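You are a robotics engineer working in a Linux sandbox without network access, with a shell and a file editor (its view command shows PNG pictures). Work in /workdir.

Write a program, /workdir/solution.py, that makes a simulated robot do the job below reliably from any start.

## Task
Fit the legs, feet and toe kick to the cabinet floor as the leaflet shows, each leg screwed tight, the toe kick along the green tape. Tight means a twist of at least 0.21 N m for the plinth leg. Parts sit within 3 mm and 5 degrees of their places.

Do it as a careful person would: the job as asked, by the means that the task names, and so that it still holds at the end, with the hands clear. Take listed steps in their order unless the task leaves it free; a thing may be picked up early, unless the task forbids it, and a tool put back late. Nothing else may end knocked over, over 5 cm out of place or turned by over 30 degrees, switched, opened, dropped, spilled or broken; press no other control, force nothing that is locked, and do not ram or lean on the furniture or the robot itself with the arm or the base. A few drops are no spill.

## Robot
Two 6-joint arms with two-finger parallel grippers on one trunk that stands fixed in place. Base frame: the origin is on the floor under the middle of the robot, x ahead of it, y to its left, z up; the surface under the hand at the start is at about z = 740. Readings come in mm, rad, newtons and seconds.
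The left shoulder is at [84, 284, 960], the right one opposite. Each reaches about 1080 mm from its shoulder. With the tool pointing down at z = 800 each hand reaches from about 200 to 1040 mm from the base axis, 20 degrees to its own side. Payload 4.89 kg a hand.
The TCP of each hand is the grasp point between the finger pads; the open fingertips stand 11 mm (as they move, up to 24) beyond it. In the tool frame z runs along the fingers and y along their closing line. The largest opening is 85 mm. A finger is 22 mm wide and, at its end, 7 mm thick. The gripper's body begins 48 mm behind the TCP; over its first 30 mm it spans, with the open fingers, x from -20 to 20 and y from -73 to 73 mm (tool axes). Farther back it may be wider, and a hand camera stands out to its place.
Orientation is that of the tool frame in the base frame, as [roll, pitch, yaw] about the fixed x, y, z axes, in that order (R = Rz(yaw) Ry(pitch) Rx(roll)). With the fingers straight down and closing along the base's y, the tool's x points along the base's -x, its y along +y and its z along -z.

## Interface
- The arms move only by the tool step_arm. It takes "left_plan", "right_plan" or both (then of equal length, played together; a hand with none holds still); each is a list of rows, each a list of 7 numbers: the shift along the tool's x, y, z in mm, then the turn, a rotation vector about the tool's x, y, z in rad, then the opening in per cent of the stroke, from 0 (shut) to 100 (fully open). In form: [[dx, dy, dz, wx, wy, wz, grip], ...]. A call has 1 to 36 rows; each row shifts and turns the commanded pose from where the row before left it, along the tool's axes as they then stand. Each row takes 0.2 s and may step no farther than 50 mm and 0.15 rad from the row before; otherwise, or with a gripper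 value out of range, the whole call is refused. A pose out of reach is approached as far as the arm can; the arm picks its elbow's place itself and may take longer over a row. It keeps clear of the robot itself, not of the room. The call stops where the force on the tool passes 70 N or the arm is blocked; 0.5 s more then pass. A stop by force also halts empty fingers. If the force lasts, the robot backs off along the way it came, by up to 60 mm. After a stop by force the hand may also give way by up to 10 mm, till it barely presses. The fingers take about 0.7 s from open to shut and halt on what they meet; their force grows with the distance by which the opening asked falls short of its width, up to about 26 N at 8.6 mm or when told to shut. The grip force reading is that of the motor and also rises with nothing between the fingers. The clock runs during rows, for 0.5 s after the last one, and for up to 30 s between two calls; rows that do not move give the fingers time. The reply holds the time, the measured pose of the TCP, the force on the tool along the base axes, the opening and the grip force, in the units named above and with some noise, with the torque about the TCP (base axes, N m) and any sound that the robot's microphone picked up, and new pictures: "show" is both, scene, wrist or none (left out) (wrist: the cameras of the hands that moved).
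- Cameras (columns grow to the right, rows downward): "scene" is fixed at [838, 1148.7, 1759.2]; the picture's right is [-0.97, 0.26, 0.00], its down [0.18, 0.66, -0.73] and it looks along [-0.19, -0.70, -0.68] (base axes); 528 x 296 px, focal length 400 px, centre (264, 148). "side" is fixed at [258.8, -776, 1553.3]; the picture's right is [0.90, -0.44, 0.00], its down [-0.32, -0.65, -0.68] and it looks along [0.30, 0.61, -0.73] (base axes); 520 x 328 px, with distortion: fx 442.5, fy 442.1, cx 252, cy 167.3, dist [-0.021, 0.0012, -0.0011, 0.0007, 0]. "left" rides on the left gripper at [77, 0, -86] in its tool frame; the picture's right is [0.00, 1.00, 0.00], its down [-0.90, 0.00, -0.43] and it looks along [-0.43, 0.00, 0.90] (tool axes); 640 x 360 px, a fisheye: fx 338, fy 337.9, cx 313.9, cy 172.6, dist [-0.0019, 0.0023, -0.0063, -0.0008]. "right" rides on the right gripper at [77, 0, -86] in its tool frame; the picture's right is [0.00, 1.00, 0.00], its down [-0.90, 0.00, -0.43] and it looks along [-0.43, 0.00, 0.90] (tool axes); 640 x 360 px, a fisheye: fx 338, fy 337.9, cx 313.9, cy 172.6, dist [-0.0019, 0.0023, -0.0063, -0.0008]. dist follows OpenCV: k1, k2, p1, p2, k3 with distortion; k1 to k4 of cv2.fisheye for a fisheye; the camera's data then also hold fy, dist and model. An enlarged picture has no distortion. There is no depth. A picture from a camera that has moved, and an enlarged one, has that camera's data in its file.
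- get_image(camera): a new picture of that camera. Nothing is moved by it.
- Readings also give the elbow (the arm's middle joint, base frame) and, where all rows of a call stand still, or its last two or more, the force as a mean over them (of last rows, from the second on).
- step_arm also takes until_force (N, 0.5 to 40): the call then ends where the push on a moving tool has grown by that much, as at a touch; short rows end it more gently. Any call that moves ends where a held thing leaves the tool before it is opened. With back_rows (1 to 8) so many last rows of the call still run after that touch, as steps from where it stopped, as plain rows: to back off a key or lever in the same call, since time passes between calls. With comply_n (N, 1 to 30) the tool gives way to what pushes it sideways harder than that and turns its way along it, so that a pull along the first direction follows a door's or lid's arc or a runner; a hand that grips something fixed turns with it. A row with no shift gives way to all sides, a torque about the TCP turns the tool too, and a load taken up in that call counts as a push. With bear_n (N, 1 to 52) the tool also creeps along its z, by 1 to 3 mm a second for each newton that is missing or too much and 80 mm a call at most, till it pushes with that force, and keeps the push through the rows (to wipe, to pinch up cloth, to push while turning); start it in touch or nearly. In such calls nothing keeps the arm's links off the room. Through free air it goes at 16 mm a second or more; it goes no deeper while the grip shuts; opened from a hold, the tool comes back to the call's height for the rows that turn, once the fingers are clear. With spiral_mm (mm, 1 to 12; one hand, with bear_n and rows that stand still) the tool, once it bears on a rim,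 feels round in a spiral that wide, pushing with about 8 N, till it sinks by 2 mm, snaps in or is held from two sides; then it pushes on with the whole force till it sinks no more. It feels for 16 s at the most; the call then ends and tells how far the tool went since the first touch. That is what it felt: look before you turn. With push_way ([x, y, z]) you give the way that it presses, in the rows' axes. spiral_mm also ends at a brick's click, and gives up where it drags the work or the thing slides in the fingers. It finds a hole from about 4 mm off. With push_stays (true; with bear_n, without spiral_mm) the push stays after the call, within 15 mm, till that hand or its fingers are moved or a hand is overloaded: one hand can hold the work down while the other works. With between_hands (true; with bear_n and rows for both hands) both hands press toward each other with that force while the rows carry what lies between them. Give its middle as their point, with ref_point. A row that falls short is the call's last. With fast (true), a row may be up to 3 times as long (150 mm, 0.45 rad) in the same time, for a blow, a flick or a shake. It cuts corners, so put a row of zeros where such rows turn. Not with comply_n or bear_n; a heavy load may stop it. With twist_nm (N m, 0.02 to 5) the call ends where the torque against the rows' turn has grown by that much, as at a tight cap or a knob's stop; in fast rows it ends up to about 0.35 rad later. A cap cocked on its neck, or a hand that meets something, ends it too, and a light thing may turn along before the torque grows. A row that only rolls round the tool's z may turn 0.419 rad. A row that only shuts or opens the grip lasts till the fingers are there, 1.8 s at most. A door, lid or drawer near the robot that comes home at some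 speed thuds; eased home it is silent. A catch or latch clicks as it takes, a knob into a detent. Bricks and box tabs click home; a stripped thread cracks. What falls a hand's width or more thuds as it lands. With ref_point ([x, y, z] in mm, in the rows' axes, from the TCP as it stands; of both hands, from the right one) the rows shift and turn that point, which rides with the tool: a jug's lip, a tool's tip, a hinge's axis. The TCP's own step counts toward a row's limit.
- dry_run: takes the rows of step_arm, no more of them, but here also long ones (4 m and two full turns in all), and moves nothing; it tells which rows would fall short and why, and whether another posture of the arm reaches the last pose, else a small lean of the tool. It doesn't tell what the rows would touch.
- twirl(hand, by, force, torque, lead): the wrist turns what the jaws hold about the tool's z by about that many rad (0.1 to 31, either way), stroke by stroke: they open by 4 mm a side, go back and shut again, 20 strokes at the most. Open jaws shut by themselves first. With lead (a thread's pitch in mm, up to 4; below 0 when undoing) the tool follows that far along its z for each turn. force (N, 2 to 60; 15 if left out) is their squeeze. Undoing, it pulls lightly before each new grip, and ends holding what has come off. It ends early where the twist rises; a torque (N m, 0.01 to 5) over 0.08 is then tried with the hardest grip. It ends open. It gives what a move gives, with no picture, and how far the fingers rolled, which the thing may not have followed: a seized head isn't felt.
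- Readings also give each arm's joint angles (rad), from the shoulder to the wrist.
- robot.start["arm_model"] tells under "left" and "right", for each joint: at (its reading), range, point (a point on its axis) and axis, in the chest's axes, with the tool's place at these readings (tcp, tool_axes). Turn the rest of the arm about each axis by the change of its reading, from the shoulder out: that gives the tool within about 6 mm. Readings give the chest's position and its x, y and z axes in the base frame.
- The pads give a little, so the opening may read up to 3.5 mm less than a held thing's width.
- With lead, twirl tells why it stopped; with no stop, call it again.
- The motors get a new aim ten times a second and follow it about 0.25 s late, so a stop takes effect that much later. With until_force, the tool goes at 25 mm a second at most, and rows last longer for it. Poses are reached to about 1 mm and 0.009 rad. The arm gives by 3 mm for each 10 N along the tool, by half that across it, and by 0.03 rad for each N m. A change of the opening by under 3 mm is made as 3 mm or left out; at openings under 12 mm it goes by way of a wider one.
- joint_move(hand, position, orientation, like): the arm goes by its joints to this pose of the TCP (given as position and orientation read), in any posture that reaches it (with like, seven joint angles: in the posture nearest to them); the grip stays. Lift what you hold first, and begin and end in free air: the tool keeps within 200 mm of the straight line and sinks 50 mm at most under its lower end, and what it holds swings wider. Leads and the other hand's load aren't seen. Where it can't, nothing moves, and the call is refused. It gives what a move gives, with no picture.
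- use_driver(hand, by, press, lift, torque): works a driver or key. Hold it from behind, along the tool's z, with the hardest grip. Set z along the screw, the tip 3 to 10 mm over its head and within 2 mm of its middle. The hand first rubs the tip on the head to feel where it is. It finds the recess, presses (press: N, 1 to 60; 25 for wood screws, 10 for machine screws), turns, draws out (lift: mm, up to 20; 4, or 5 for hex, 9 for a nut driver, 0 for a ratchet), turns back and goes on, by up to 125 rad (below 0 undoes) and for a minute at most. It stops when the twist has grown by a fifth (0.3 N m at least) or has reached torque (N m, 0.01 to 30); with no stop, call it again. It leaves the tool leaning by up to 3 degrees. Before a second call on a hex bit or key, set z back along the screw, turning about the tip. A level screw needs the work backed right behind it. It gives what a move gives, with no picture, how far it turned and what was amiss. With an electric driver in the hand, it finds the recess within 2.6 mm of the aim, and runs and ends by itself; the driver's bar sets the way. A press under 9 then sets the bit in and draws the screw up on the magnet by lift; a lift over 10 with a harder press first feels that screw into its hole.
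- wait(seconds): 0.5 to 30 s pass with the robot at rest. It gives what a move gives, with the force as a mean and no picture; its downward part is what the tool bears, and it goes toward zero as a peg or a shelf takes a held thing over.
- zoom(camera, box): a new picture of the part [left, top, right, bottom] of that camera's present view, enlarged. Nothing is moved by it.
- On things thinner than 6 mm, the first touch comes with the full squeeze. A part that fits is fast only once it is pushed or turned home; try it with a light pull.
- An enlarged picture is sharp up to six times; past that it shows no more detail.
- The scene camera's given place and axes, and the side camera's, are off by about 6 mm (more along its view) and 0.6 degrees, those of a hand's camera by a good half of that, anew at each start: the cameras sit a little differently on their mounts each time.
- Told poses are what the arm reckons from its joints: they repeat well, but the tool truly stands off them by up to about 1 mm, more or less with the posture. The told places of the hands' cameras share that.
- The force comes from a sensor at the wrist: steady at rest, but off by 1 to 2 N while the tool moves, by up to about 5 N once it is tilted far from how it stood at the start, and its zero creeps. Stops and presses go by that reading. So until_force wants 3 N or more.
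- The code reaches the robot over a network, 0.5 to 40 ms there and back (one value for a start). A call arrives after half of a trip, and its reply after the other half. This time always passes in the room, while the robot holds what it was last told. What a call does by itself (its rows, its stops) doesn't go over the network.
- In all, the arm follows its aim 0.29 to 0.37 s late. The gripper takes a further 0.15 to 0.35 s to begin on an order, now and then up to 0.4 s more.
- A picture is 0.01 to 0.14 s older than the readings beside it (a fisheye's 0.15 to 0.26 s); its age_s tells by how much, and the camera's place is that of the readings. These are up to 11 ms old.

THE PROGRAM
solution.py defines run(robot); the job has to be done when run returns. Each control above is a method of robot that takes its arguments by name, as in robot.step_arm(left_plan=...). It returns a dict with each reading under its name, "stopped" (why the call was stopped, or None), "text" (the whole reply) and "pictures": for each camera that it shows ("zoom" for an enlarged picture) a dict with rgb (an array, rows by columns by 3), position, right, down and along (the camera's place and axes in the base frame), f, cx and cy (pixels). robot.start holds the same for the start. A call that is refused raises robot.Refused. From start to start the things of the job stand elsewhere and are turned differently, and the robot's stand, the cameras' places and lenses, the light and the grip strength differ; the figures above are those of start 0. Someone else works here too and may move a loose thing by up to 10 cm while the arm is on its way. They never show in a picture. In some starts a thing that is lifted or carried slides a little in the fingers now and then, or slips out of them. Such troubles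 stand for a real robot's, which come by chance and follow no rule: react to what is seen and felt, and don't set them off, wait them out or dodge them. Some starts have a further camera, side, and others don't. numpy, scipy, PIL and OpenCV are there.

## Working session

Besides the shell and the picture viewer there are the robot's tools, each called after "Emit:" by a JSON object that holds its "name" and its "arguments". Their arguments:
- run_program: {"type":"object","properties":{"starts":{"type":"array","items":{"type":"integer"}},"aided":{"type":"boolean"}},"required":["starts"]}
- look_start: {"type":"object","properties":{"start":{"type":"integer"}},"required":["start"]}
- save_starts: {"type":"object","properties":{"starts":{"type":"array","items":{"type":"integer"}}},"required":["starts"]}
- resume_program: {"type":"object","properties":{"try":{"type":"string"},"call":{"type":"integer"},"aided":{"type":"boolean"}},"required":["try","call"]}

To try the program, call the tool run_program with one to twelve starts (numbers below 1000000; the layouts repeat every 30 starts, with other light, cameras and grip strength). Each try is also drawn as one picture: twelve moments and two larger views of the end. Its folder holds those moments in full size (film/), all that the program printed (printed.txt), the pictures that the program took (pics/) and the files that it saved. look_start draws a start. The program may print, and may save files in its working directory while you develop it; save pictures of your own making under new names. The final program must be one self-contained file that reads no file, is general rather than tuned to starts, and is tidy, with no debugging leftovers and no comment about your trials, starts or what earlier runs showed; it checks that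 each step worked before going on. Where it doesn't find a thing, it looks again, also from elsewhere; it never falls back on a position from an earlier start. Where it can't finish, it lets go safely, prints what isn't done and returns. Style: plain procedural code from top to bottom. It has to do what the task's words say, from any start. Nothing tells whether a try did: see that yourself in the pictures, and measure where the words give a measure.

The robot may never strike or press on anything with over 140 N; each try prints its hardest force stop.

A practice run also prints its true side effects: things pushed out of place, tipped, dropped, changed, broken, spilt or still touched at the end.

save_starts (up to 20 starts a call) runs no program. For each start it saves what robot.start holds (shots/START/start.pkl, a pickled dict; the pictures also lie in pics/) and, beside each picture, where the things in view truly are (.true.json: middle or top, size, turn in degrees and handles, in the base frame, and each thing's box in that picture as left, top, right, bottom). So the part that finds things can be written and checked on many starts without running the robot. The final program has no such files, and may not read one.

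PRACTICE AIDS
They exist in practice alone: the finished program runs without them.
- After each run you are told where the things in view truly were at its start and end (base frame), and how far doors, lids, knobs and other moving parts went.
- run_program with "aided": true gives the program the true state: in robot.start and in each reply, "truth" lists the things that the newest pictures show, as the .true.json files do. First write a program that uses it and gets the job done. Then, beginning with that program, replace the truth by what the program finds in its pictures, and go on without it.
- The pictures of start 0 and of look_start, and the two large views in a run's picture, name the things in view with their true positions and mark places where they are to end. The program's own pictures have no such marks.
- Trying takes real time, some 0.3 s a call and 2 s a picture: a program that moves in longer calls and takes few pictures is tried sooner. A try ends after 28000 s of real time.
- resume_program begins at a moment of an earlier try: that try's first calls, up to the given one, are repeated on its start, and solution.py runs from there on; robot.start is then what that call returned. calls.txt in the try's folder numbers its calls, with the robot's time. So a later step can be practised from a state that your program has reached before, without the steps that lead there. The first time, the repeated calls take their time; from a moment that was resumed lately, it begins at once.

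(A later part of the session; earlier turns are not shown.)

```bash
cd /workdir; cat dev/a_head.py dev/b_kin.py dev/c_shapes.py dev/d_parts.py
```

```text
"""Fits sockets, legs, hangers, toe kick and feet to the cabinet floor, in the leaflet's order.

Lengths are in mm, angles in rad, and a pose is a 4 x 4 matrix in the base frame.
"""
import functools
import itertools
import math

import cv2
import numpy as np
from scipy.spatial.transform import Rotation

DEG = math.pi / 180
TABLE = 740.0
HANDS = ('left', 'right')

now = {}      # the newest readings
arms = {}     # for each hand: link lengths, the opening asked for, what it holds, its calibration
things = []   # all that has been found on the table


class Trouble(Exception):
    """A step has not worked."""


def every(kind):
    return [thing for thing in things if thing['kind'] == kind]


def all_but(left_out):
    return [thing for thing in things if thing is not left_out]


def loose_parts():
    return [thing for thing in things if thing['kind'] in PLACES and 'place' not in thing]


# ---------------------------------------------------------------- poses

def shift(x=0.0, y=0.0, z=0.0):
    pose = np.eye(4)
    pose[:3, 3] = x, y, z
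    return pose


def turn(x=0.0, y=0.0, z=0.0):
    pose = np.eye(4)
    pose[:3, :3] = cv2.Rodrigues(np.array([x, y, z], float))[0]
    return pose


def inverse(pose):
    back = np.eye(4)
    back[:3, :3] = pose[:3, :3].T
    back[:3, 3] = -pose[:3, :3].T @ pose[:3, 3]
    return back


def carry(pose, points):
    return np.asarray(points, float) @ pose[:3, :3].T + pose[:3, 3]


def turn_between(one, other):
    return Rotation.from_matrix(one[:3, :3].T @ other[:3, :3]).as_rotvec()


def norm(vectors):
    return np.sqrt(np.sum(np.square(vectors), axis=-1))


def tilt(pose):
    """Degrees between the pose's z axis and the vertical."""
    return np.arccos(pose[..., 2, 2].clip(-1, 1)) / DEG


def bearing(vector):
    return math.atan2(vector[1], vector[0])


def wrap(angle, period=2 * math.pi):
    return (angle + period / 2) % period - period / 2


DOWN = turn(y=math.pi)


# ---------------------------------------------------------------- the arms

def note(reply):
    now.update(reply)
    return reply


def tool_pose(hand):
    pose = shift(*now[hand + '_position'] + arms[hand]['correction'])
    pose[:3, :3] = Rotation.from_euler('xyz', now[hand + '_orientation']).as_matrix()
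    return pose


def learn_arm(hand):
    model = now['arm_model'][hand]
    point, axis = np.array(model['point']), np.array(model['axis'])
    side, along = axis[1], np.array(model['tool_axes'][2])
    wrist = point[6] + along * ((point[5] - point[6]) @ along)
    arms[hand] = dict(
        base=point[0] + now['chest position'], upper=norm(np.cross(point[3] - point[1], side)),
        fore=norm(np.cross(point[4] - point[3], side)), knuckle=norm(np.cross(wrist - point[4], side)),
        tool=(model['tcp'] - wrist) @ along, offset=(wrist - point[0]) @ side,
        fore_offset=(point[4] - point[0]) @ side, limits=np.array(model['range'])[[0, 1, 3, 4, 5, 6]],
        opening=85.0, load=None, mount=np.eye(4), correction=np.zeros(3))


def solve_arm(hand, pose, spare=0.1):
    """Joint angles and the places of wrist, wrist joint, forearm's end and elbow; None if out of reach."""
    arm = arms[hand]
    along = pose[:3, 2]
    wrist = pose[:3, 3] - arm['tool'] * along
    dx, dy = wrist[:2] - arm['base'][:2]
    if math.hypot(dx, dy) < 120 + 900 * spare:
        return None
    swing = math.atan2(dy, dx) - math.asin(arm['offset'] / math.hypot(dx, dy))
    out = np.array([math.cos(swing), math.sin(swing), 0])
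    side = np.array([-out[1], out[0], 0])
    up = np.array([0, 0, 1.0])
    pitch = math.atan2(-along @ out, -along[2])
    lean = math.asin(min(max(along @ side, -1), 1))
    link = out * math.cos(pitch) - up * math.sin(pitch)
    roll = math.atan2(pose[:3, 1] @ -link, pose[:3, 0] @ -link)
    joint = wrist - arm['knuckle'] * link
    far, high = (joint - arm['base']) @ out, joint[2] - arm['base'][2]
    upper, fore = arm['upper'], arm['fore']
    cosine = (far ** 2 + high ** 2 - upper ** 2 - fore ** 2) / (2 * upper * fore)
    bend = math.acos(min(max(cosine, -1), 1))
    shoulder = math.atan2(far, high) - math.atan2(fore * math.sin(bend), upper + fore * math.cos(bend))
    angles = np.array([swing, shoulder, bend, shoulder + bend - pitch, math.pi / 2 + lean, roll])
    room = np.minimum(angles - arm['limits'][:, 0], arm['limits'][:, 1] - angles).min()
    if spare > 0 and (room < spare or bend < 3.5 * spare or abs(lean) > 1.3 - spare):
        return None
    elbow = arm['base'] + upper * (out * math.sin(shoulder) + up * math.cos(shoulder)) + side * arm['fore_offset']
    return angles, np.array([wrist, joint, joint + side * (arm['fore_offset'] - arm['offset']), elbow])


def way(hand, start, end, step=45.0, turn_step=0.13):
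    """Poses along a straight line; the tool turns the way round that the wrist's joints allow."""
    first, last = solve_arm(hand, start, 0)[0], solve_arm(hand, end, 0)[0]

    def between(part):
        swing, shoulder, bend, nod, lean, roll = first + (last - first) * part
        pose = turn(z=swing) @ turn(y=shoulder + bend - nod) @ turn(x=lean - math.pi / 2) @ turn(z=roll) @ DOWN
        pose[:3, 3] = start[:3, 3] + (end[:3, 3] - start[:3, 3]) * part
        return pose

    turning = 8 * max(norm(turn_between(between(k / 8), between((k + 1) / 8))) for k in range(8))
    count = max(1, math.ceil(norm(end[:3, 3] - start[:3, 3]) / step), math.ceil(turning / turn_step))
    return [between((k + 1) / count) for k in range(count)]


def follow(robot, hand, poses, **options):
    """Runs through the poses; the reply tells if the arm was stopped."""
    for first in range(0, len(poses), 36):
        rows, before = [], tool_pose(hand)
        for pose in poses[first:first + 36]:
            step = [*(inverse(before) @ pose)[:3, 3], *turn_between(before, pose), arms[hand]['opening'] / 0.85]
            rows.append([round(float(value), 5) for value in step])
            before = pose
        reply = note(robot.step_arm(**{hand + '_plan': rows}, **options))
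        if reply['stopped']:
            break
    return reply


# ---------------------------------------------------------------- shapes

def line(start, end, pitch=2.0):
    """A straight edge as rows of a point and the edge's direction there."""
    start, length = np.array(start, float), norm(np.subtract(end, start))
    along = (end - start) / length
    return np.array([[*(start + along * far), *along] for far in np.arange(1.5, length - 1, pitch)]).reshape(-1, 6)


def circle(x, y, z, radius, pitch=2.0):
    angle = np.linspace(0, 2 * math.pi, max(12, int(2 * math.pi * radius / pitch)), endpoint=False)
    cos, sin = np.cos(angle), np.sin(angle)
    return np.stack([x + radius * cos, y + radius * sin, z + 0 * cos, -sin, cos, 0 * cos], 1)


def block(x, y, half_x, half_y, bottom, top, pitch=2.0):
    middle, half = np.array([x, y, (bottom + top) / 2]), np.array([half_x, half_y, (top - bottom) / 2])
    signs = np.array(list(itertools.product((-1, 1), repeat=3)))
    edges = [line(middle + half * sign, middle + half * (sign + 2 * axis), pitch)
             for sign in signs for axis in np.eye(3) if sign @ axis < 0 and half @ axis > 3]
    return dict(middle=middle, half=half, edges=np.vstack(edges), hull=middle + half * signs, walls=[])


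def rack(half_x, half_y, top, hole_x, hole_y, radius):
    """A block with four holes."""
    solid = block(0, 0, half_x, half_y, 0, top, 4)
    rims = [circle(x, y, top, radius, 3.5) for x in (-hole_x, hole_x) for y in (-hole_y, hole_y)]
    return dict(solid, edges=np.vstack([solid['edges'], *rims]), holes=(hole_x, hole_y, radius))


def lathe(x, y, profile, smooth=()):
    """An upright turned body from its convex (radius, height) profile, anticlockwise; smooth corners show no edge."""
    corner = np.array(profile, float)
    side = np.roll(corner, -1, 0) - corner
    real = (corner[:, 0] > 0) | (side[:, 0] != 0)
    normal = side[real, ::-1] * (1, -1) / norm(side[real])[:, None]
    return dict(middle=np.array([x, y, 0.0]), normal=normal, level=(normal * corner[real]).sum(1),
                edges=np.vstack([circle(x, y, z, r) for k, (r, z) in enumerate(profile) if r > 0 and k not in smooth]),
                hull=np.vstack([circle(x, y, z, r, 8)[:, :3] for r, z in profile if r > 0]),
                walls=[(r, z, z + dz) for (r, z), (dr, dz) in zip(corner, side) if dr == 0 and dz > 0])


def easel(columns, rows, lean, depth):
    """A leaning card with the lines between its panels, and the room behind it."""
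    up = np.array([math.cos(lean), 0, math.sin(lean)])
    wide, high = np.array([0, columns[-1], 0]), up * rows[-1]
    edges = [line(up * rows[0] + (0, y, 0), up * rows[-2] + (0, y, 0), 8) for y in columns]
    edges += [line(up * row - wide, up * row + wide, 6) for row in rows]
    hull = [corner + side for corner in (0 * up, high, (depth, 0, 0)) for side in (-wide, wide)]
    return dict(block(depth / 2, 0, depth / 2, wide[1], 0, high[2]), edges=np.vstack(edges), hull=np.array(hull),
                slope=np.array([-up[2], 0, up[0]]))


def shape(solids, marks=()):
    hull = np.vstack([solid['hull'] for solid in solids])
    return dict(solids=solids, edges=np.vstack([solid['edges'] for solid in solids] + list(marks)), hull=hull,
                middle=(hull.max(0) + hull.min(0)) / 2, half=(hull.max(0) - hull.min(0)) / 2)


def distance(kind, points):
    """From points in the shape's own frame to its surface, below 0 inside."""
    nearest = np.full(points.shape[:-1], 1e4)
    for solid in SHAPES[kind]['solids']:
        x, y, z = (points[..., k] - solid['middle'][k] for k in range(3))
        if 'half' in solid:
            x, y, z = abs(x) - solid['half'][0], abs(y) - solid['half'][1], abs(z) - solid['half'][2]
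            far = np.sqrt(np.maximum(x, 0) ** 2 + np.maximum(y, 0) ** 2 + np.maximum(z, 0) ** 2)
            far += np.minimum(np.maximum(np.maximum(x, y), z), 0)
        else:
            far = (np.stack([np.sqrt(x * x + y * y), z], -1) @ solid['normal'].T - solid['level']).max(-1)
        if 'holes' in solid:
            far = np.maximum(far, solid['holes'][2] - norm(abs(points[..., :2]) - solid['holes'][:2]))
        if 'slope' in solid:
            far = np.maximum(far, points @ solid['slope'])
        nearest = np.minimum(nearest, far)
    return nearest


def gap(points, radii, others, most=30.0):
    """The least room between some balls and the given things."""
    radii = np.broadcast_to(radii, len(points))
    for thing in others:
        local, form = carry(inverse(thing['pose']), points), SHAPES[thing['kind']]
        near = (abs(local - form['middle']) - form['half']).max(1) - radii < most
        if near.any():
            most = min(most, (distance(thing['kind'], local[near]) - radii[near]).min())
    return most


def middle(kind, pose):
    return carry(pose, SHAPES[kind]['middle'])


def corners(kind, pose):
    return carry(pose, SHAPES[kind]['hull'])


@functools.lru_cache(None)
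def core(kind):
    """Points spread through the body of a shape."""
    form = SHAPES[kind]
    points = form['middle'] + form['half'] * np.random.default_rng(0).uniform(-1, 1, (4000, 3))
    return points[distance(kind, points) < -0.8][:200]


def resting(kind, attitude):
    """The pose in which a thing so turned rests on the plane z = 0, with its middle over the origin."""
    return shift(*-middle(kind, attitude)[:2], -corners(kind, attitude)[:, 2].min()) @ attitude


def visible_edges(kind, camera, hidden=None):
    """The edges and outlines that are seen from a point in the shape's own frame."""
    edges = [SHAPES[kind]['edges']]
    for solid in SHAPES[kind]['solids']:
        x, y, _ = solid['middle']
        away, toward = math.hypot(camera[0] - x, camera[1] - y), math.atan2(camera[1] - y, camera[0] - x)
        for (radius, low, high), side in itertools.product(solid['walls'], (-1, 1)):
            if away > radius:
                angle = toward + side * math.acos(radius / away)
                spot = x + radius * math.cos(angle), y + radius * math.sin(angle)
                edges.append(line((*spot, low), (*spot, high), 1.5))
    edges = np.vstack(edges)
    rays = (camera - edges[:, :3]) / norm(camera - edges[:, :3])[:, None]
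    seen = (distance(kind, edges[:, :3] + 0.6 * rays) > -0.02) & (abs((rays * edges[:, 3:]).sum(1)) < 0.96)
    edges, rays = edges[seen], rays[seen]
    sight = edges[:, None, :3] + rays[:, None] * (np.arange(1, 22) ** 1.45 + 0.5)[:, None]
    seen = distance(kind, sight).min(1) > -0.05
    for other, pose in hidden or ():
        seen &= distance(other, carry(pose, sight)).min(1) > -0.5
    return edges[seen]


# ---------------------------------------------------------------- the kit

FLOOR_TOP = 18.0
STUDS = [(x, y) for x in (62.6, -61.4) for y in (-125, 125)]   # the tape runs along the floor's +x edge
SIDES = list(itertools.product((-1, 1), repeat=2))

SHAPES = dict(
    floor=shape([block(0, 0, 124.5, 180, 0, 18, 4), block(0, 186, 13, 18, 0, 24, 12), block(0, -186, 13, 18, 0, 24, 12)]
                + [lathe(x, y + dy, [(0, 18), (3.5, 18), (3.5, 30), (1.8, 34), (0, 34)])
                   for x, y in STUDS for dy in (-28, 28)]
                + [lathe(x, y, [(0, 18), (4, 18), (4, 29), (2.8, 31), (0, 31)]) for x, y in STUDS],
                [line((101, -180, 18), (101, 180, 18), 4)]),
    leg_rack=shape([rack(67.5, 79.5, 14, 37.5, 47.5, 17.2)]),
    foot_rack=shape([rack(72.5, 72.5, 26, 42.5, 42.5, 11)]),
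    stand=shape([block(0, 0, 80.5, 24, 0, 4, 3)] + [block(70.5 * x, 15.7 * y, 8.3, 8.3, 4, 21.5, 3) for x, y in SIDES]),
    leaflet=shape([easel((-210, -200.5, -100.5, 0, 100.5, 200.5, 210), (6, 144.5, 275.5, 308), 60 * DEG, 197)]),
    wall=shape([block(200, 0, 200, 900, 0, 900, 12)]),
    socket=shape([block(0, 0, 35.9, 22.9, 0, 5),
                  lathe(0, 0, [(16.6, 5), (21.3, 5), (21.3, 27), (18.7, 27), (16.6, 24.5)])],
                 [circle(x, 0, 5, r) for x, r in ((-28, 4.3), (0, 5), (28, 4.3))]),
    leg=shape([lathe(0, 0, [(4.2, 0), (14.7, 0), (16, 1.3), (16, 63), (4.2, 63)], (3, 4)),
               lathe(0, 0, [(10.5, 62), (16, 62), (16, 86), (12.4, 86), (10.5, 84)], (0, 1))],
              [circle(0, 0, z, 16, 3) for z in (12, 62)]),
    hanger=shape([lathe(0, 0, [(16.6, 3), (19, 0), (21.3, 0), (21.3, 16), (16.6, 16)]),
                  lathe(34, 0, [(4.7, 0), (9.3, 0), (9.3, 16), (7.7, 16), (4.7, 12.5)]), block(23, 0, 3, 5, 0, 15)]),
    foot=shape([lathe(0, 0, [(0, 0), (8.4, 0), (9.9, 2), (9.9, 20), (0, 20)]),
                lathe(0, 0, [(0, 20), (25, 20), (25, 31.5), (23, 33.5), (0, 33.5)])], [circle(0, 0, 33.8, 17.1, 1.3)]),
    board=shape([block(0, 0, 6.4, 180, 0, 100, 4)]
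                + [solid for y in (-125, 125) for solid in (
                    block(-7.5, y, 1.5, 12, 43, 74, 3), block(-15.5, y, 9, 6.8, 43.5, 53.5),
                    lathe(-19.5, y, [(0, 27.5), (1.5, 27.5), (4, 33), (4, 43.5), (0, 43.5)]))]))

# The ways in which a thing comes to rest: its attitude, and the turn about the vertical after which it looks the same.
UPRIGHT, OVERTURNED = np.eye(4), turn(x=math.pi)
RESTS = dict(
    leg_rack=[(UPRIGHT, 180)], foot_rack=[(UPRIGHT, 90)], stand=[(UPRIGHT, 180)],
    leaflet=[(turn(z=-45 * DEG), 90)], board=[(UPRIGHT, 360)],
    socket=[(UPRIGHT, 180), (turn(x=94 * DEG), 360), (turn(y=124 * DEG), 360), (OVERTURNED, 180)],
    leg=[(UPRIGHT, 1), (turn(y=90 * DEG), 180)],
    hanger=[(UPRIGHT, 360), (turn(x=90 * DEG) @ turn(z=-20.7 * DEG), 360)],
    foot=[(UPRIGHT, 1), (turn(y=52 * DEG), 360), (OVERTURNED, 1)])


# Half turns that leave a thing's outline nearly as it is.
FLIPS = dict(leg=shift(z=86) @ OVERTURNED, hanger=shift(z=16) @ OVERTURNED, board=turn(z=math.pi))

# How many there are of each, with its least and greatest brightness and redness against the table's.
KIT = dict(leg_rack=(1, 0.4, 1, 1.04, 1.4), foot_rack=(1, 0.4, 1, 1.04, 1.4), leaflet=(1, 0.6, 1.4, 0.8, 1.04),
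           board=(1, 0.7, 1.5, 0.8, 1.04), socket=(4, 0.35, 0.8, 0.8, 1.05), hanger=(2, 0.3, 1, 1.2, 3),
           leg=(4, 0.1, 0.52, 0.8, 1.1), foot=(4, 0.45, 1.4, 0.8, 1.06), stand=(1, 0.3, 1, 0.97, 1.4))

# The ways to hold each part: its width between the pads, the frame whose z axis lies between them, the turns (degrees)
# of the closing line about that axis, the stretch of it where the pads can bear, the heights at which the tool's axis may
# cross it, and how far the fingertips may reach past that point.
HOLDS = dict(
    socket=[(42.6, UPRIGHT, range(0, 360, 10), (6, 27), (19,), (12, 9, 6.5, 5)),
            (45.8, UPRIGHT, (0, 180), (0, 5), (2.5,), (14, 9))],
    leg=[(32, UPRIGHT, range(0, 360, 5), (2, 86), (62, 43, 74, 24, 12), (8, 4, 0))],
    hanger=[(42.6, UPRIGHT, range(0, 360, 10), (0, 16), (14, 2), (11.5, 9, 7, 5)),
            (16, shift(z=8) @ turn(x=90 * DEG), (0, 180), (-2, 3), (0,), (4,))],
    board=[(12.8, UPRIGHT, (90, 270), (0, 100), (88,), (18,))],
    foot=[(50, UPRIGHT, range(0, 360, 10), (20, 31.5), (26, 31, 20), (10, 6, 4))])

# For each part, in the leaflet's order: the height of its place over the floor's top, how deep it slides in, and what onto.
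PLACES = dict(socket=(0, 16, 'floor'), leg=(5, 17, 'socket'), hanger=(27, 64, 'leg'), board=(0, 16, 'floor'), foot=(71, 20, 'leg'))
THREAD = 5.0   # how far a leg sinks as it is screwed on
```

```bash
cd /workdir; cat dev/e_vision.py dev/f_search.py
```

```text
# ---------------------------------------------------------------- pictures

CAMERA = shift(76.8, 0, -86) @ turn(y=-25.47 * DEG) @ turn(z=90 * DEG)


def finger_tip(opening):
    """How far the fingertips stand beyond the TCP."""
    return math.sqrt(57.15 ** 2 - (opening / 2 - 5) ** 2) - 32.8


def develop(picture, hand, tool, opening):
    image = cv2.GaussianBlur(picture['rgb'].astype(np.float32), (0, 0), 0.8)
    image = np.sqrt(image / np.percentile(image[::8, ::8], 75, axis=(0, 1)).clip(1).astype(np.float32))
    view = dict(image=image, hand=hand, tool=tool, f=picture['f'],
                centre=np.array([picture['cx'], picture['cy']]) - 0.5, free=np.zeros(image.shape[:2], np.uint8))
    view['free'][4:-4, 4:-4] = 1
    inner, tip = opening / 2 - 0.7, finger_tip(opening) + 1
    for side in (-1, 1):
        for half, thick, back, front in ((12, 15, 40, 0), (20, 35, 70, 38)):
            box = itertools.product((-half, half), (side * inner, side * (inner + thick)), (tip - back, tip - front))
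            blot(view['free'], view, carry(tool, list(box)))
    return view


def eye(view):
    return view['tool'] @ CAMERA @ arms[view['hand']]['mount']


def project(view, points):
    seen = carry(inverse(eye(view)), points)
    return seen[..., :2] / seen[..., 2:].clip(1) * view['f'] + view['centre']


def unproject(view, pixel, height):
    camera = eye(view)
    ray = camera[:3, :3] @ np.append((pixel - view['centre']) / view['f'], 1)
    return camera[:3, 3] + ray * (height - camera[2, 3]) / ray[2]


def blot(mask, view, points):
    cv2.fillConvexPoly(mask, cv2.convexHull(project(view, points).round().clip(-9999, 9999).astype(np.int32)), 0)


def sample(image, pixels, mode=cv2.INTER_LINEAR):
    grid = pixels.astype(np.float32).reshape(len(pixels), -1, 2)
    return cv2.remap(image, grid, None, mode).reshape(pixels.shape[:-1] + image.shape[2:])


def outline(view, kind, pose, others=()):
    """The edges that the camera would see of a thing at this pose: points, their pixels and the pixels' normals."""
    sight, size = np.linspace(middle(kind, pose), eye(view)[:3, 3], 20), norm(SHAPES[kind]['half'])
    hidden = [(other['kind'], inverse(other['pose']) @ pose) for other in others if gap(sight, size, [other]) < 0]
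    edges = visible_edges(kind, carry(inverse(pose), eye(view)[:3, 3]), hidden)
    points = carry(pose, edges[:, :3])
    pixels = project(view, points)
    along = project(view, points + edges[:, 3:] @ pose[:3, :3].T) - pixels
    seen = in_sight(view, points)
    return points[seen], pixels[seen], along[seen, ::-1] * (1, -1) / norm(along[seen])[:, None]


def in_sight(view, points):
    """Which points lie in the picture and not behind a finger."""
    column, row = project(view, points).round().astype(int).T
    return view['free'][row.clip(0, view['free'].shape[0] - 1), column.clip(0, view['free'].shape[1] - 1)] > 0


def find_edges(view, pixels, normals, reach):
    """For each pixel, the way along its normal to the likeliest edge, and a weight from 0 to 1."""
    steps = np.arange(-reach - 2, reach + 3)
    grid = pixels[:, None] + steps[:, None] * normals[:, None]
    aside = 1.5 * normals[:, None, ::-1] * (1, -1)
    one, mid, other = (sample(view['image'], grid + k * aside) for k in (-1, 0, 1))
    profile = (one + mid + other) / 3
    across = norm(profile[:, 2:] - profile[:, :-2]) / 2
    along = norm(other - one)[:, 2:-2] / 3
    before, here, after = across[:, :-2], across[:, 1:-1], across[:, 2:]
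    worth = (here >= before) * (here > after) * (here > 2 * along) * here ** 2 / (here ** 2 + 0.015 ** 2)
    best = np.arange(len(pixels)), (worth * (1 - 0.6 * abs(steps[2:-2]) / reach)).argmax(1)
    bend = (2 * here - before - after)[best].clip(1e-6)
    return best[1] - reach + ((after - before)[best] / (2 * bend)).clip(-0.5, 0.5), worth[best]


def edge_terms(view, kind, pose, reach, others=()):
    """Edge points, the directions in which the picture pulls them, how far (mm), and their weights."""
    points, pixels, normals = outline(view, kind, pose, others)
    if len(points) == 0:
        return points, points, np.zeros(0), np.zeros(0)
    camera = eye(view)
    depth = (points - camera[:3, 3]) @ camera[:3, 2]
    scale = view['f'] / depth.mean()
    reach = max(2, round(reach * scale))
    miss, weight = find_edges(view, pixels, normals, reach)
    slant = -((pixels - view['centre']) * normals).sum(1) / view['f']
    pull = np.column_stack([normals, slant]) @ camera[:3, :3].T * (view['f'] / depth / scale)[:, None]
    return points, pull, miss / scale, weight


def levers(points, pull, frame):
    """How the edge points follow small shifts and turns in the given frame."""
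    return np.hstack([pull @ frame[:3, :3], np.cross(points - frame[:3, 3], pull) @ frame[:3, :3]])


def robust_step(lever, miss, weight, reach, slack, so_far):
    step = np.zeros(len(slack))
    for width in (reach, reach / 2, reach / 3, reach / 4):
        trust = weight / (1 + ((miss - lever @ step) / width) ** 2) ** 2
        step = np.linalg.solve(lever.T @ (lever * trust[:, None]) + np.diag(slack ** -2.0),
                               lever.T @ (miss * trust) - so_far / slack ** 2)
    return step


def fit(views, kind, pose, slack, reaches=(3, 2, 1, 0.7), axes=np.eye(4), others=()):
    """Moves the pose till its edges lie on the pictures'. Gives it with the share of its edges that were found.

    slack tells how freely it shifts along (mm) and turns about (degrees) the given axes.
    """
    slack, moved = np.array(slack) * (1, 1, 1, DEG, DEG, DEG), np.zeros(6)
    for reach in reaches:
        terms = [edge_terms(view, kind, pose, reach, others) for view in views]
        points, pull, miss, weight = (np.concatenate(part) for part in zip(*terms))
        if len(points) < 20:
            return pose, 0.0
        frame = axes.copy()
        frame[:3, 3] = middle(kind, pose)
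        lever = levers(points, pull, frame)
        step = robust_step(lever, miss, weight, reach, slack, moved)
        pose = frame @ shift(*step[:3]) @ turn(*step[3:]) @ inverse(frame) @ pose
        moved += step
    return pose, float(np.mean(np.minimum(2 * weight, 1) * (abs(miss - lever @ step) < reach)))


def calibrate(hand, views, floor):
    """Finds how the camera sits on the hand, together with the floor's pose, from views around the floor."""
    slack = np.array([3, 3, 4, 0.5 * DEG, 0.5 * DEG, 0.5 * DEG, 20, 20, 0.3, 1e-6, 1e-6, 5 * DEG])
    moved = np.zeros(12)
    for reach in (9, 7, 5, 3, 2, 1.5, 1.5):
        terms = []
        for view in views:
            points, pull, miss, weight = edge_terms(view, 'floor', floor, reach)
            terms.append((np.hstack([-levers(points, pull, eye(view)), levers(points, pull, floor)]), miss, weight))
        lever, miss, weight = (np.concatenate(part) for part in zip(*terms))
        step = robust_step(lever, miss, weight, reach + 1.5, slack, moved)
        arms[hand]['mount'] = arms[hand]['mount'] @ shift(*step[:3]) @ turn(*step[3:6])
        floor = floor @ shift(*step[6:9]) @ turn(*step[9:])
        moved += step
    return floor, float(np.mean(np.minimum(2 * weight, 1) * (abs(miss) < reach)))


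# ---------------------------------------------------------------- finding things in pictures

WORKTOP = (230, -790), (1150, 790)   # the stretch of table that the arms reach
PLAIN = 1.15   # a match that is better than this needs no second look


def edge_field(view, grid):
    """For each pixel, how plainly an edge runs there, as a vector at twice its direction in the table's plane."""
    camera = eye(view)
    scale = view['f'] * -camera[2, 2] / (camera[2, 3] - TABLE)
    image = cv2.GaussianBlur(view['image'], (0, 0), 0.4 * scale)
    across, down = (cv2.Sobel(image, cv2.CV_32F, k, 1 - k, scale=max(1, scale) / 8) for k in (1, 0))
    field = ((down + 1j * across) ** 2).sum(2)
    free = view['free'].copy()
    for wall in every('wall'):
        beside = carry(inverse(wall['pose']), camera[:3, 3])[1]
        blot(free, view, carry(wall['pose'], list(itertools.product((-15, 60), (beside - 400, beside + 400), (0,)))))
    for leaflet in every('leaflet'):
        blot(free, view, corners('leaflet', leaflet['pose'] @ shift(-5))[:4])
    field = field / (abs(field) + 0.025 ** 2) * np.exp(2j * math.atan2(camera[1, 0], camera[0, 0])) * free
    return cv2.GaussianBlur(np.dstack([field.real, field.imag, free]).astype(np.float32), (0, 0), 0.65 * grid * scale)


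def chart(views, low, high, grid=2.5):
    """A map of the pictures' edges over a stretch of the table; its layers, one for each height, are made on demand."""
    views = [view for view in views if eye(view)[2, 2] < -0.8] or views
    return dict(views=views, fields=[edge_field(view, grid) for view in views], low=np.array(low, float), grid=grid,
                size=tuple(int(side / grid) for side in np.subtract(high, low)), layers={})


def rectify(view, image, origin, grid, size, height):
    """The image laid out on a level plane at this height over the table; columns run along x, rows along y."""
    plane = np.array([[grid, 0, origin[0]], [0, grid, origin[1]], [0, 0, TABLE + height], [0, 0, 1]])
    lens = np.array([[view['f'], 0, view['centre'][0], 0], [0, view['f'], view['centre'][1], 0], [0, 0, 1, 0]])
    return cv2.warpPerspective(image, lens @ inverse(eye(view)) @ plane, size, flags=cv2.INTER_LINEAR | cv2.WARP_INVERSE_MAP)


def layer(area, height):
    if height not in area['layers']:
        total = sum(rectify(view, field, area['low'], area['grid'], area['size'], height)
                    for view, field in zip(area['views'], area['fields']))
        area['layers'][height] = total[..., :2] / np.maximum(total[..., 2:], 1.5)
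    return area['layers'][height]


def likeness(area, kind, pose):
    """How well the thing's edges match the map, for each place of its middle."""
    camera = np.array([0, 0, 450.0])
    edges = visible_edges(kind, carry(inverse(pose), camera))
    points, along = carry(pose, edges[:, :3]), edges[:, 3:] @ pose[:3, :3].T
    heights = np.round(points[:, 2] / 4).astype(int)
    along = along - (camera - points) * (along[:, 2] / (camera - points)[:, 2])[:, None]
    double = 2 * np.arctan2(along[:, 1], along[:, 0])
    cells = np.round(points[:, :2] / area['grid']).astype(int)
    reach, total, count = abs(cells).max(), 0, 0
    for height in np.unique(heights):
        here = heights == height
        if here.mean() > 0.06:
            stamp = np.zeros((2 * reach + 1, 2 * reach + 1, 2), np.float32)
            np.add.at(stamp, (cells[here, 1] + reach, cells[here, 0] + reach),
                      np.stack([np.cos(double[here]), np.sin(double[here])], 1))
            wide = cv2.copyMakeBorder(layer(area, 4 * height), *[reach] * 4, cv2.BORDER_CONSTANT)
            total, count = total + cv2.matchTemplate(wide, stamp, cv2.TM_CCORR), count + here.sum()
    return total / count


def guesses(area, kind, heights):
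    """The likeliest poses on the map for each way in which the thing can rest, the best first."""
    found = []
    step = min(15, 1.3 * area['grid'] / SHAPES[kind]['half'].max() / DEG * 2)
    for (attitude, period), height in itertools.product(RESTS[kind], heights):
        poses = [shift(z=height) @ turn(z=yaw * DEG) @ resting(kind, attitude) for yaw in np.arange(0, period, step)]
        best, which = np.zeros(area['size'][::-1], np.float32), np.zeros(area['size'][::-1], int)
        for number, pose in enumerate(poses):
            score = likeness(area, kind, pose)
            which[score > best] = number
            best = np.maximum(best, score)
        for row, column in np.argwhere((best == cv2.dilate(best, np.ones((9, 9)))) & (best > 0.12)):
            place = area['low'] + area['grid'] * np.array([column, row])
            found.append((best[row, column], shift(*place, TABLE) @ poses[which[row, column]]))
    return sorted(found, key=lambda guess: -guess[0])


def best_views(views, kind, pose, count=4):
    points = carry(pose, core(kind)[:40])
    worth = [in_sight(view, points).mean() - norm(eye(view)[:2, 3] - points.mean(0)[:2]) / 2000 for view in views]
    return [views[k] for k in np.argsort(worth)[::-1][:count] if worth[k] > min(0.2, max(worth) - 0.01)]


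def colour(views, kind, pose):
    """Brightness and redness of what the pictures show there, against the table's."""
    points = carry(pose, core(kind))
    red, green, _ = np.vstack([sample(view['image'], project(view, points))[in_sight(view, points)]
                               for view in views] + [np.ones(3)]).T.clip(0.05) ** 2
    return np.median(green), np.median(red / green)


def has_colour(views, kind, pose):
    bright, red = colour(views, kind, pose)
    return KIT[kind][1] < bright < KIT[kind][2] and KIT[kind][3] < red < KIT[kind][4]


def overlaps(kind, pose, others):
    for other in others:
        apart, between = norm(middle(kind, pose) - middle(other['kind'], other['pose'])), inverse(other['pose']) @ pose
        if apart < norm(SHAPES[kind]['half']) + norm(SHAPES[other['kind']]['half']):
            inside = (distance(other['kind'], carry(between, core(kind))),
                      distance(kind, carry(inverse(between), core(other['kind']))))
            if apart < 15 or max(np.mean(depth < 0) for depth in inside) > 0.08:
                return True
    return False


def best_fit(views, kind, starts, *settings, **options):
    return max((fit(views, kind, start, *settings, **options) for start in starts), key=lambda fitted: fitted[1])


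def candidates(area, kind, count, heights):
    """Poses at which the pictures may show such a thing, with how plainly they do."""
    found = []
    slack = (5, 5, 1, 4, 4, 8) if kind == 'foot' else (5, 5, 1 if kind == 'board' else 0.01, 0.01, 0.01, 8)
    spreads = dict(leaflet=[[shift(y=y) for y in range(-45, 46, 15)]],
                   board=[[shift(x) @ turn(z=yaw * DEG) for x in (-12, 0, 12) for yaw in (-1.5, 1.5)],
                          [shift(y=y) @ flip for y in range(-60, 61, 15) for flip in (UPRIGHT, FLIPS['board'])]])
    for score, pose in guesses(area, kind, heights)[:600]:
        if overlaps(kind, pose, things + [dict(kind=kind, pose=plain) for worth, plain in found if worth > PLAIN]):
            continue
        views = best_views(area['views'], kind, pose)
        if has_colour(views, kind, pose):
            for spread in spreads.get(kind, [[UPRIGHT]]):
                pose, share = best_fit(views, kind, pose @ spread, slack, (3 * area['grid'], 4, 2, 1.2), others=things)
            found.append((share + score, pose))
            if len(found) >= count:
                break
    return found
```

```bash
cd /workdir; cat dev/g_move.py dev/h_stock.py
```

```text
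# ---------------------------------------------------------------- moving clear of things

def lattice(x, y, z, pitch, radius):
    axes = [np.linspace(low, high, math.ceil(abs(high - low) / pitch) + 1) for low, high in (x, y, z)]
    return [(a, b, c, radius) for a, b, c in itertools.product(*axes) if a in x or b in y or c in z]


@functools.lru_cache(None)
def hand_balls(opening):
    """Fingers, knuckles, body and camera as balls (x, y, z, radius) in the tool frame."""
    inner, tip, wide = opening / 2, finger_tip(opening), 62 + 0.15 * opening
    finger = np.array(lattice((-11, 11), (inner, inner + 7.5), (tip - 4, tip), 4, 0)
                      + lattice((-11, 11), (inner, inner + 7.5), (tip - 38, tip - 9), 7.5, 0)
                      + lattice((-8, 8), (inner + 13.5, inner + 13.5), (tip - 39, tip - 7), 6, 0.5)
                      + lattice((-16, 16), (inner + 4, inner + 31), (tip - 60, tip - 44), 11, 2))
    body = (lattice((-19, 19), (-wide, wide), (-100, -51), 17, 3) + lattice((62, 98), (-15, 15), (-121, -87), 18, 5)
            + lattice((-55, -30), (-15, 15), (-125, -88), 19, 5) + [(0, 0, z, 47) for z in range(-130, -230, -30)])
    return np.vstack([finger, finger * (1, -1, 1, 1), body])


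def arm_balls(joints):
    return np.vstack([np.linspace(joints[0], joints[1], 3), np.linspace(joints[1], joints[2], 3),
                      np.linspace(joints[2], joints[3], 7)])


def other_hand(hand):
    return HANDS[hand == 'left']


def parking(hand):
    base = arms[hand]['base']
    return shift(base[0] + 280, 1.6 * base[1], TABLE + 340) @ DOWN


def is_parked(hand):
    return norm(tool_pose(hand)[:3, 3] - parking(hand)[:3, 3]) < 20


def clearance(hand, pose, opening, others, load=None, spare=0.1):
    """The least room that hand, arm and load have at this pose; far below 0 if it is out of reach."""
    solved = solve_arm(hand, pose, spare)
    if solved is None:
        return -100.0
    balls, links = hand_balls(round(opening)), arm_balls(solved[1])
    points, radii = np.vstack([carry(pose, balls[:, :3]), links]), np.append(balls[:, 3], np.full(len(links), 66))
    if load:
        held = carry(pose @ inverse(load['grip']), SHAPES[load['kind']]['edges'][::3, :3])
        points, radii = np.vstack([points, held]), np.append(radii, np.zeros(len(held)))
    idle = other_hand(hand)
    waiting = tool_pose(idle) if arms[idle]['load'] else parking(idle)
    joints = solve_arm(idle, waiting, 0)[1]
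    beside = np.vstack([arm_balls(joints), np.linspace(joints[0], carry(waiting, (0, 0, -40)), 4)])
    apart = (norm(np.vstack([points[::12], links])[:, None] - beside).min(1) - np.append(radii[::12], [66] * len(links)))
    return gap(points, radii, others, min(30, (points[:, 2] - radii).min() - TABLE, apart.min() - 105))


def go(robot, hand, pose, step=45.0, rest=0, exact=False):
    """Moves straight to the pose through free air and rests there for some rows."""
    for attempt in range(3):
        reply = follow(robot, hand, way(hand, tool_pose(hand), pose, step) + [pose] * max(rest, exact))
        if reply['stopped']:
            raise Trouble(reply['stopped'])
        short = norm(tool_pose(hand)[:3, 3] - pose[:3, 3]) + 40 * norm(turn_between(tool_pose(hand), pose))
        if short < (0.9 if exact else 7):
            return
    if short > 4:
        raise Trouble(f'the {hand} arm falls short of its aim')


def within_reach(hand, pose):
    """The pose, drawn toward the arm's base as far as need be; None if that doesn't help."""
    inward = arms[hand]['base'][:2] - pose[:2, 3]
    nearer = (shift(*inward * far / norm(inward)) @ pose for far in range(0, 200, 20))
    return next((one for one in nearer if solve_arm(hand, one, 0.05)), None)


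def routes(hand, start, goal):
    """Lists of stops on the way to the goal: straight there, or up, across and down, or that by way of the arm's front."""
    yield [goal]
    base = arms[hand]['base']
    for detour, rise in itertools.product((False, True), (0, 30, 60, 100, 150, 220, -80)):
        height = max(start[2, 3], goal[2, 3]) + rise
        up, over = (within_reach(hand, shift(z=max(height - end[2, 3], 0)) @ end) for end in (start, goal))
        if up is not None and over is not None:
            yield [up] + [shift(base[0] + 450, 0.6 * base[1], height) @ DOWN] * detour + [over, goal]


def travel(robot, hand, goal, rest=1):
    """Takes the first route to the goal that keeps clear of all things, and rests there for some rows."""
    start, load, opening = tool_pose(hand), arms[hand]['load'], now[hand + '_gripper_width']
    tight = [(end, clearance(hand, end, opening, all_but(load), load, 0) - 3) for end in (start, goal)]

    def free(pose):
        need = min(18, *(room + 0.1 * norm(pose[:2, 3] - end[:2, 3]) for end, room in tight))
        return clearance(hand, pose, opening, all_but(load), load, 0.02) > need

    for stops in routes(hand, start, goal):
        path = [start]
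        for stop in stops:
            if not np.allclose(path[-1], stop):
                path += way(hand, path[-1], stop, 16 if load else 22, 0.065)
        if all(free(pose) for pose in path[1:]):
            reply = follow(robot, hand, path[2:-1:2] + [goal] * (1 + rest))
            if reply['stopped']:
                raise Trouble(reply['stopped'])
            if norm(tool_pose(hand)[:3, 3] - goal[:3, 3]) > 8:
                go(robot, hand, goal, rest=rest)
            return
    raise Trouble(f'the {hand} arm finds no free way')


def park(robot, hand):
    """Takes an empty hand out of the other's way."""
    if not arms[hand]['load'] and not is_parked(hand):
        travel(robot, hand, parking(hand))


def set_fingers(robot, hand, opening):
    arms[hand]['opening'] = opening
    note(robot.step_arm(**{hand + '_plan': [[0, 0, 0, 0, 0, 0, opening / 0.85]]}))
    return now[hand + '_gripper_width']


# ---------------------------------------------------------------- looking

def snap(robot, hand, points, margin=0.0):
    """An enlarged picture of these points from where the hand stands."""
    lens = robot.start['pictures'][hand]
    seen = carry(inverse(tool_pose(hand) @ CAMERA), points)
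    aside = norm(seen[:, :2]).clip(1e-6)
    pixels = seen[:, :2] * (lens['f'] * np.arctan2(aside, seen[:, 2]) / aside)[:, None] + (lens['cx'], lens['cy'])
    size = np.array(lens['rgb'].shape[1::-1])
    low, high = pixels.min(0).clip(0, size), pixels.max(0).clip(0, size)
    half = np.clip((high - low).max() / 2 + margin * lens['f'] / norm(seen).mean(), 55, 0.46 * size[1])
    centre = ((low + high) / 2).clip(half, size - half)
    picture = robot.zoom(camera=hand, box=[*map(float, centre - half), *map(float, centre + half)])['pictures']['zoom']
    tool = tool_pose(hand)
    axes = np.array([picture['right'], picture['down'], picture['along']]).T
    tool[:3, :3] = Rotation.from_matrix(axes @ CAMERA[:3, :3].T).as_matrix()
    return develop(picture, hand, tool, now[hand + '_gripper_width'])


def viewpoint(hand, points, away, lean=0, heading=None, ignore=None):
    """A free pose from which the camera sees the points, near the lean (degrees from above) and heading asked for."""
    target, roll = (points.min(0) + points.max(0)) / 2, solve_arm(hand, tool_pose(hand), 0)[0][5]
    options = []
    for yaw, tip, more in itertools.product(np.arange(0, 360, 20) * DEG, (0, -12, 12, 25, 38), (0, 70)):
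        pose = turn(z=yaw + (heading or 0)) @ turn(y=(25.47 - lean - tip) * DEG) @ DOWN
        pose[:3, 3] = target - carry(pose @ CAMERA, (0, 0, away + more))
        solved = solve_arm(hand, pose)
        if solved:
            turning = abs(solved[0][5] - roll) if heading is None else 5 * abs(wrap(yaw))
            options.append((turning + 0.15 * abs(tip) + 0.03 * more + 0.05 * max(solved[1][0, 0] - 800, 0), pose))
    best, least = None, np.inf
    for cost, pose in sorted(options, key=lambda option: option[0]):
        if cost < least and clearance(hand, pose, 85, things) > 25:
            rays = carry(pose @ CAMERA, (0, 0, 0)) - points[::max(1, len(points) // 12)]
            tall = [thing for thing in all_but(ignore) if thing['kind'] in ('board', 'leaflet', 'leg')]
            cost += sum(gap(carry(pose @ CAMERA, (0, 0, 0)) - np.linspace(0.2, 0.95, 30)[:, None] * ray, 0, tall, 5) < 3
                        for ray in rays)
            if cost < least:
                best, least = pose, cost
    if best is None:
        raise Trouble(f'the {hand} camera finds no place to look from')
    return best


def look(robot, hand, points, away, margin, **wishes):
    park(robot, other_hand(hand))
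    travel(robot, hand, viewpoint(hand, np.array(points), away, **wishes), rest=4)
    if arms[hand]['opening'] < 85:
        set_fingers(robot, hand, 85)
    return snap(robot, hand, points, margin)


def survey(robot, hand, lean=0):
    """Overlapping pictures of this hand's half of the table."""
    side = np.sign(arms[hand]['base'][1])
    spots = [(x, y) for x, order in ((420, 1), (660, -1), (900, 1)) for y in (110, 340, 570)[::order]]
    return [look(robot, hand, [(x, side * y, TABLE)], 440, 300, lean=lean) for x, y in spots]


def floor_guesses(views):
    """Where the floor may lie, from the green tape."""
    origin, size = np.array([200, -800]), (500, 800)
    total = 0
    for view in views:
        red, green, blue = np.log(view['image'] + 0.2).transpose(2, 0, 1)
        total = total + rectify(view, np.dstack([2 * green - red - blue, 0 * red + 1]) * view['free'][..., None],
                                origin, 2, size, FLOOR_TOP)
    green = cv2.GaussianBlur(total[..., 0] / np.maximum(total[..., 1], 1), (0, 0), 1)
    tape = (green > (np.median(green) + np.percentile(green, 99.8)) / 2).astype(np.uint8)
    contour = max(cv2.findContours(tape, cv2.RETR_EXTERNAL, cv2.CHAIN_APPROX_NONE)[0], key=cv2.contourArea)
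    centre, (wide, long), angle = cv2.minAreaRect(contour)
    return [shift(*origin + 2 * np.array(centre), TABLE) @ turn(z=(angle + 90 * (wide > long) + flip) * DEG)
            @ shift(-113, aside) for flip in (0, 180) for aside in range(-24, 25, 8)]


def settle_floor(views, poses):
    return best_fit(views, 'floor', poses, (9, 9, 0.01, 0.01, 0.01, 3), (8, 5, 3))[0]


def calibrate_on_floor(robot, hand, floor, views):
    """Looks at the floor from several sides, and corrects this arm's camera and readings to agree with it."""
    for extra in (0, 25):
        for heading, lean, away in ((140, 5, 400), (70, 42, 380), (0, 45, 380), (-70, 42, 380), (-140, 5, 400)):
            views.append(look(robot, hand, corners('floor', floor['pose']), away, 15, lean=lean, heading=(heading + extra) * DEG))
        first = settle_floor(views[-5:], [floor['pose'] @ shift(x, y) for x in (-6, 0, 6) for y in (-8, 0, 8)])
        pose, share = calibrate(hand, views, first)
        if share > 0.5:
            floor['pose'] = floor.setdefault('seat', shift(z=TABLE - pose[2, 3]) @ pose)
            arms[hand]['correction'] = floor['pose'][:3, 3] - pose[:3, 3]
            for view in views:
                view['tool'] = shift(*arms[hand]['correction']) @ view['tool']
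            return
        arms[hand]['mount'] = np.eye(4)
    raise Trouble(f'the {hand} camera could not be calibrated on the cabinet floor')


# ---------------------------------------------------------------- taking stock

def hand_for(point):
    """The hand that is at work, if the point is within its easy reach, or else the nearer one."""
    far = {hand: norm(arms[hand]['base'][:2] - point[:2]) for hand in HANDS}
    return min(HANDS, key=lambda hand: far[hand] - 300 * (far[hand] < 800 and not is_parked(hand)))


def inspect(robot, part):
    """Looks closely at a thing from two sides and corrects its pose; False if it isn't there."""
    kind, pose = part['kind'], part['pose']
    hand = hand_for(middle(kind, pose))
    outward = bearing(middle(kind, pose) - arms[hand]['base'])
    headings = [outward - 50 * DEG, outward + 50 * DEG]
    if kind == 'board' or abs(pose[2, 2]) < 0.3:
        axis = pose[:3, 0 if kind == 'board' else 2]
        headings = [bearing(axis), bearing(-axis)]
    away = max(250, 2.1 * SHAPES[kind]['half'].max())
    views = [look(robot, hand, corners(kind, pose), away, 15, lean=32, heading=heading, ignore=part) for heading in headings]
    others, slack = all_but(part), (4, 4, 2, 3, 3, 6)
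    starts = [shift(x, y) @ pose for x, y in ((0, 0), (6, 0), (-6, 0), (0, 6), (0, -6))]
    pose, share = best_fit(views, kind, starts, slack, (6, 4, 2, 1.2), others=others)
    starts = [pose, pose @ FLIPS[kind]] if kind in FLIPS else [pose]
    pose, share = best_fit(views, kind, starts, slack, (1.5, 1, 0.7), others=others)
    if share < (0.5 if has_colour(views, kind, pose) else 0.8):
        return False
    if tilt(pose) < 1.5:
        pose = shift(*middle(kind, pose)) @ turn(z=bearing(pose[:, 0])) @ shift(*-SHAPES[kind]['middle'])
    part['pose'] = pose
    return True


def missing(kind):
    return KIT[kind][0] - len(every(kind))


def find(robot, area, kinds, heights=(0,)):
    """Adds the things of these kinds that the map shows; doubtful ones get a closer look."""
    found = [(worth, kind, pose) for kind in kinds if missing(kind)
             for worth, pose in candidates(area, kind, missing(kind) + 4, heights)]
    for worth, kind, pose in sorted(found, key=lambda candidate: -candidate[0]):
        if missing(kind) and worth > 0.6 and not overlaps(kind, pose, things):
            thing = dict(kind=kind, pose=pose)
            if worth > PLAIN or kind not in PLACES or inspect(robot, thing) and not overlaps(kind, thing['pose'], things):
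                things.append(thing)


def find_fixtures(robot, views):
    floor = every('floor')[0]['pose']
    find(robot, chart(views, floor[:2, 3] + (130, -600), floor[:2, 3] + (600, 600), 4), ['leaflet'])
    if every('leaflet') and not every('wall'):
        back = carry(inverse(floor), corners('leaflet', every('leaflet')[0]['pose']))[:, 0].max()
        wall, share = best_fit([view for view in views if eye(view)[0, 3] > 750], 'wall',
                               [floor @ shift(back + x) for x in range(0, 100, 12)], (9, 0.01, 0.01, 0.01, 0.01, 0.5),
                               (7, 4, 2), others=things)
        things.append(dict(kind='wall', pose=wall @ shift(-8) if share > 0.5 else floor @ shift(back)))
    find(robot, chart(views, *WORKTOP, 4), ['leg_rack', 'foot_rack'])


def find_parts(robot, views, heights=(0,)):
    find(robot, chart(views, *WORKTOP, 4), ['board'], (*heights, 4))
    area = chart(views, *WORKTOP)
    find(robot, area, ['hanger', 'leg'], heights)
    find(robot, area, ['socket', 'foot'], (*heights, 6))
    for board in every('board'):
        if missing('stand') and board['pose'][2, 3] > TABLE + 2:
            under = shift(*board['pose'][:2, 3], TABLE) @ turn(z=bearing(board['pose'][:, 1]))
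            pose, _ = best_fit(best_views(views, 'stand', under, 6), 'stand', [under @ shift(x) for x in range(-40, 41, 10)],
                               (2, 2, 0.01, 0.01, 0.01, 1), (5, 3, 2, 1.2), others=things)
            things.append(dict(kind='stand', pose=pose))
    find(robot, area, ['stand'])
    find(robot, area, ['hanger', 'leg', 'socket', 'foot'], (*heights, 6))


def take_stock(robot):
    seen = {hand: survey(robot, hand) for hand in HANDS}
    views = seen['left'] + seen['right']
    floor = dict(kind='floor', pose=settle_floor(views, floor_guesses(views)))
    things.append(floor)
    for hand in HANDS[::-1]:
        calibrate_on_floor(robot, hand, floor, seen[hand])
    views = seen['left'] + seen['right']
    for lean in (0, 15):
        if lean and any(missing(kind) for kind in KIT):
            views += survey(robot, 'left', lean) + survey(robot, 'right', lean)
        find_fixtures(robot, views)
        find_parts(robot, views)
    spread = [corners(thing['kind'], thing['pose'])[:, :2] for thing in things if thing['kind'] != 'wall']
    now['table'] = cv2.convexHull(np.vstack(spread).astype(np.float32))


def still_there(views, part):
    kind, pose = part['kind'], part['pose']
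    views = best_views(views, kind, pose)
    share = fit(views, kind, pose, (1, 1, 1, 1, 1, 1), (2, 1.2), others=all_but(part))[1]
    return share > (0.55 if has_colour(views, kind, pose) else 0.8)


def search_table(robot, lean=8):
    views = survey(robot, 'left', lean) + survey(robot, 'right', lean)
    for part in loose_parts():
        if not still_there(views, part):
            things[:] = all_but(part)
    find_parts(robot, views, (0, 16, 24))


def locate(robot, part):
    """Finds just where a part is: at its last place, else around there, else anywhere on the table."""
    if inspect(robot, part):
        return
    kind, spot = part['kind'], np.append(middle(part['kind'], part['pose'])[:2], TABLE)
    things[:] = all_but(part)
    hand = hand_for(spot)
    outward = bearing(spot - arms[hand]['base'])
    if kind != 'board':
        views = [look(robot, hand, [spot], 340, 300, lean=15, heading=outward + aside * DEG) for aside in (-110, 0, 110)]
        find(robot, chart(views, spot[:2] - 190, spot[:2] + 190), [kind], (0, 6, 16, 24))
    if missing(kind):
        search_table(robot)
    raise Trouble(f'a {kind} was not where it had been')
```

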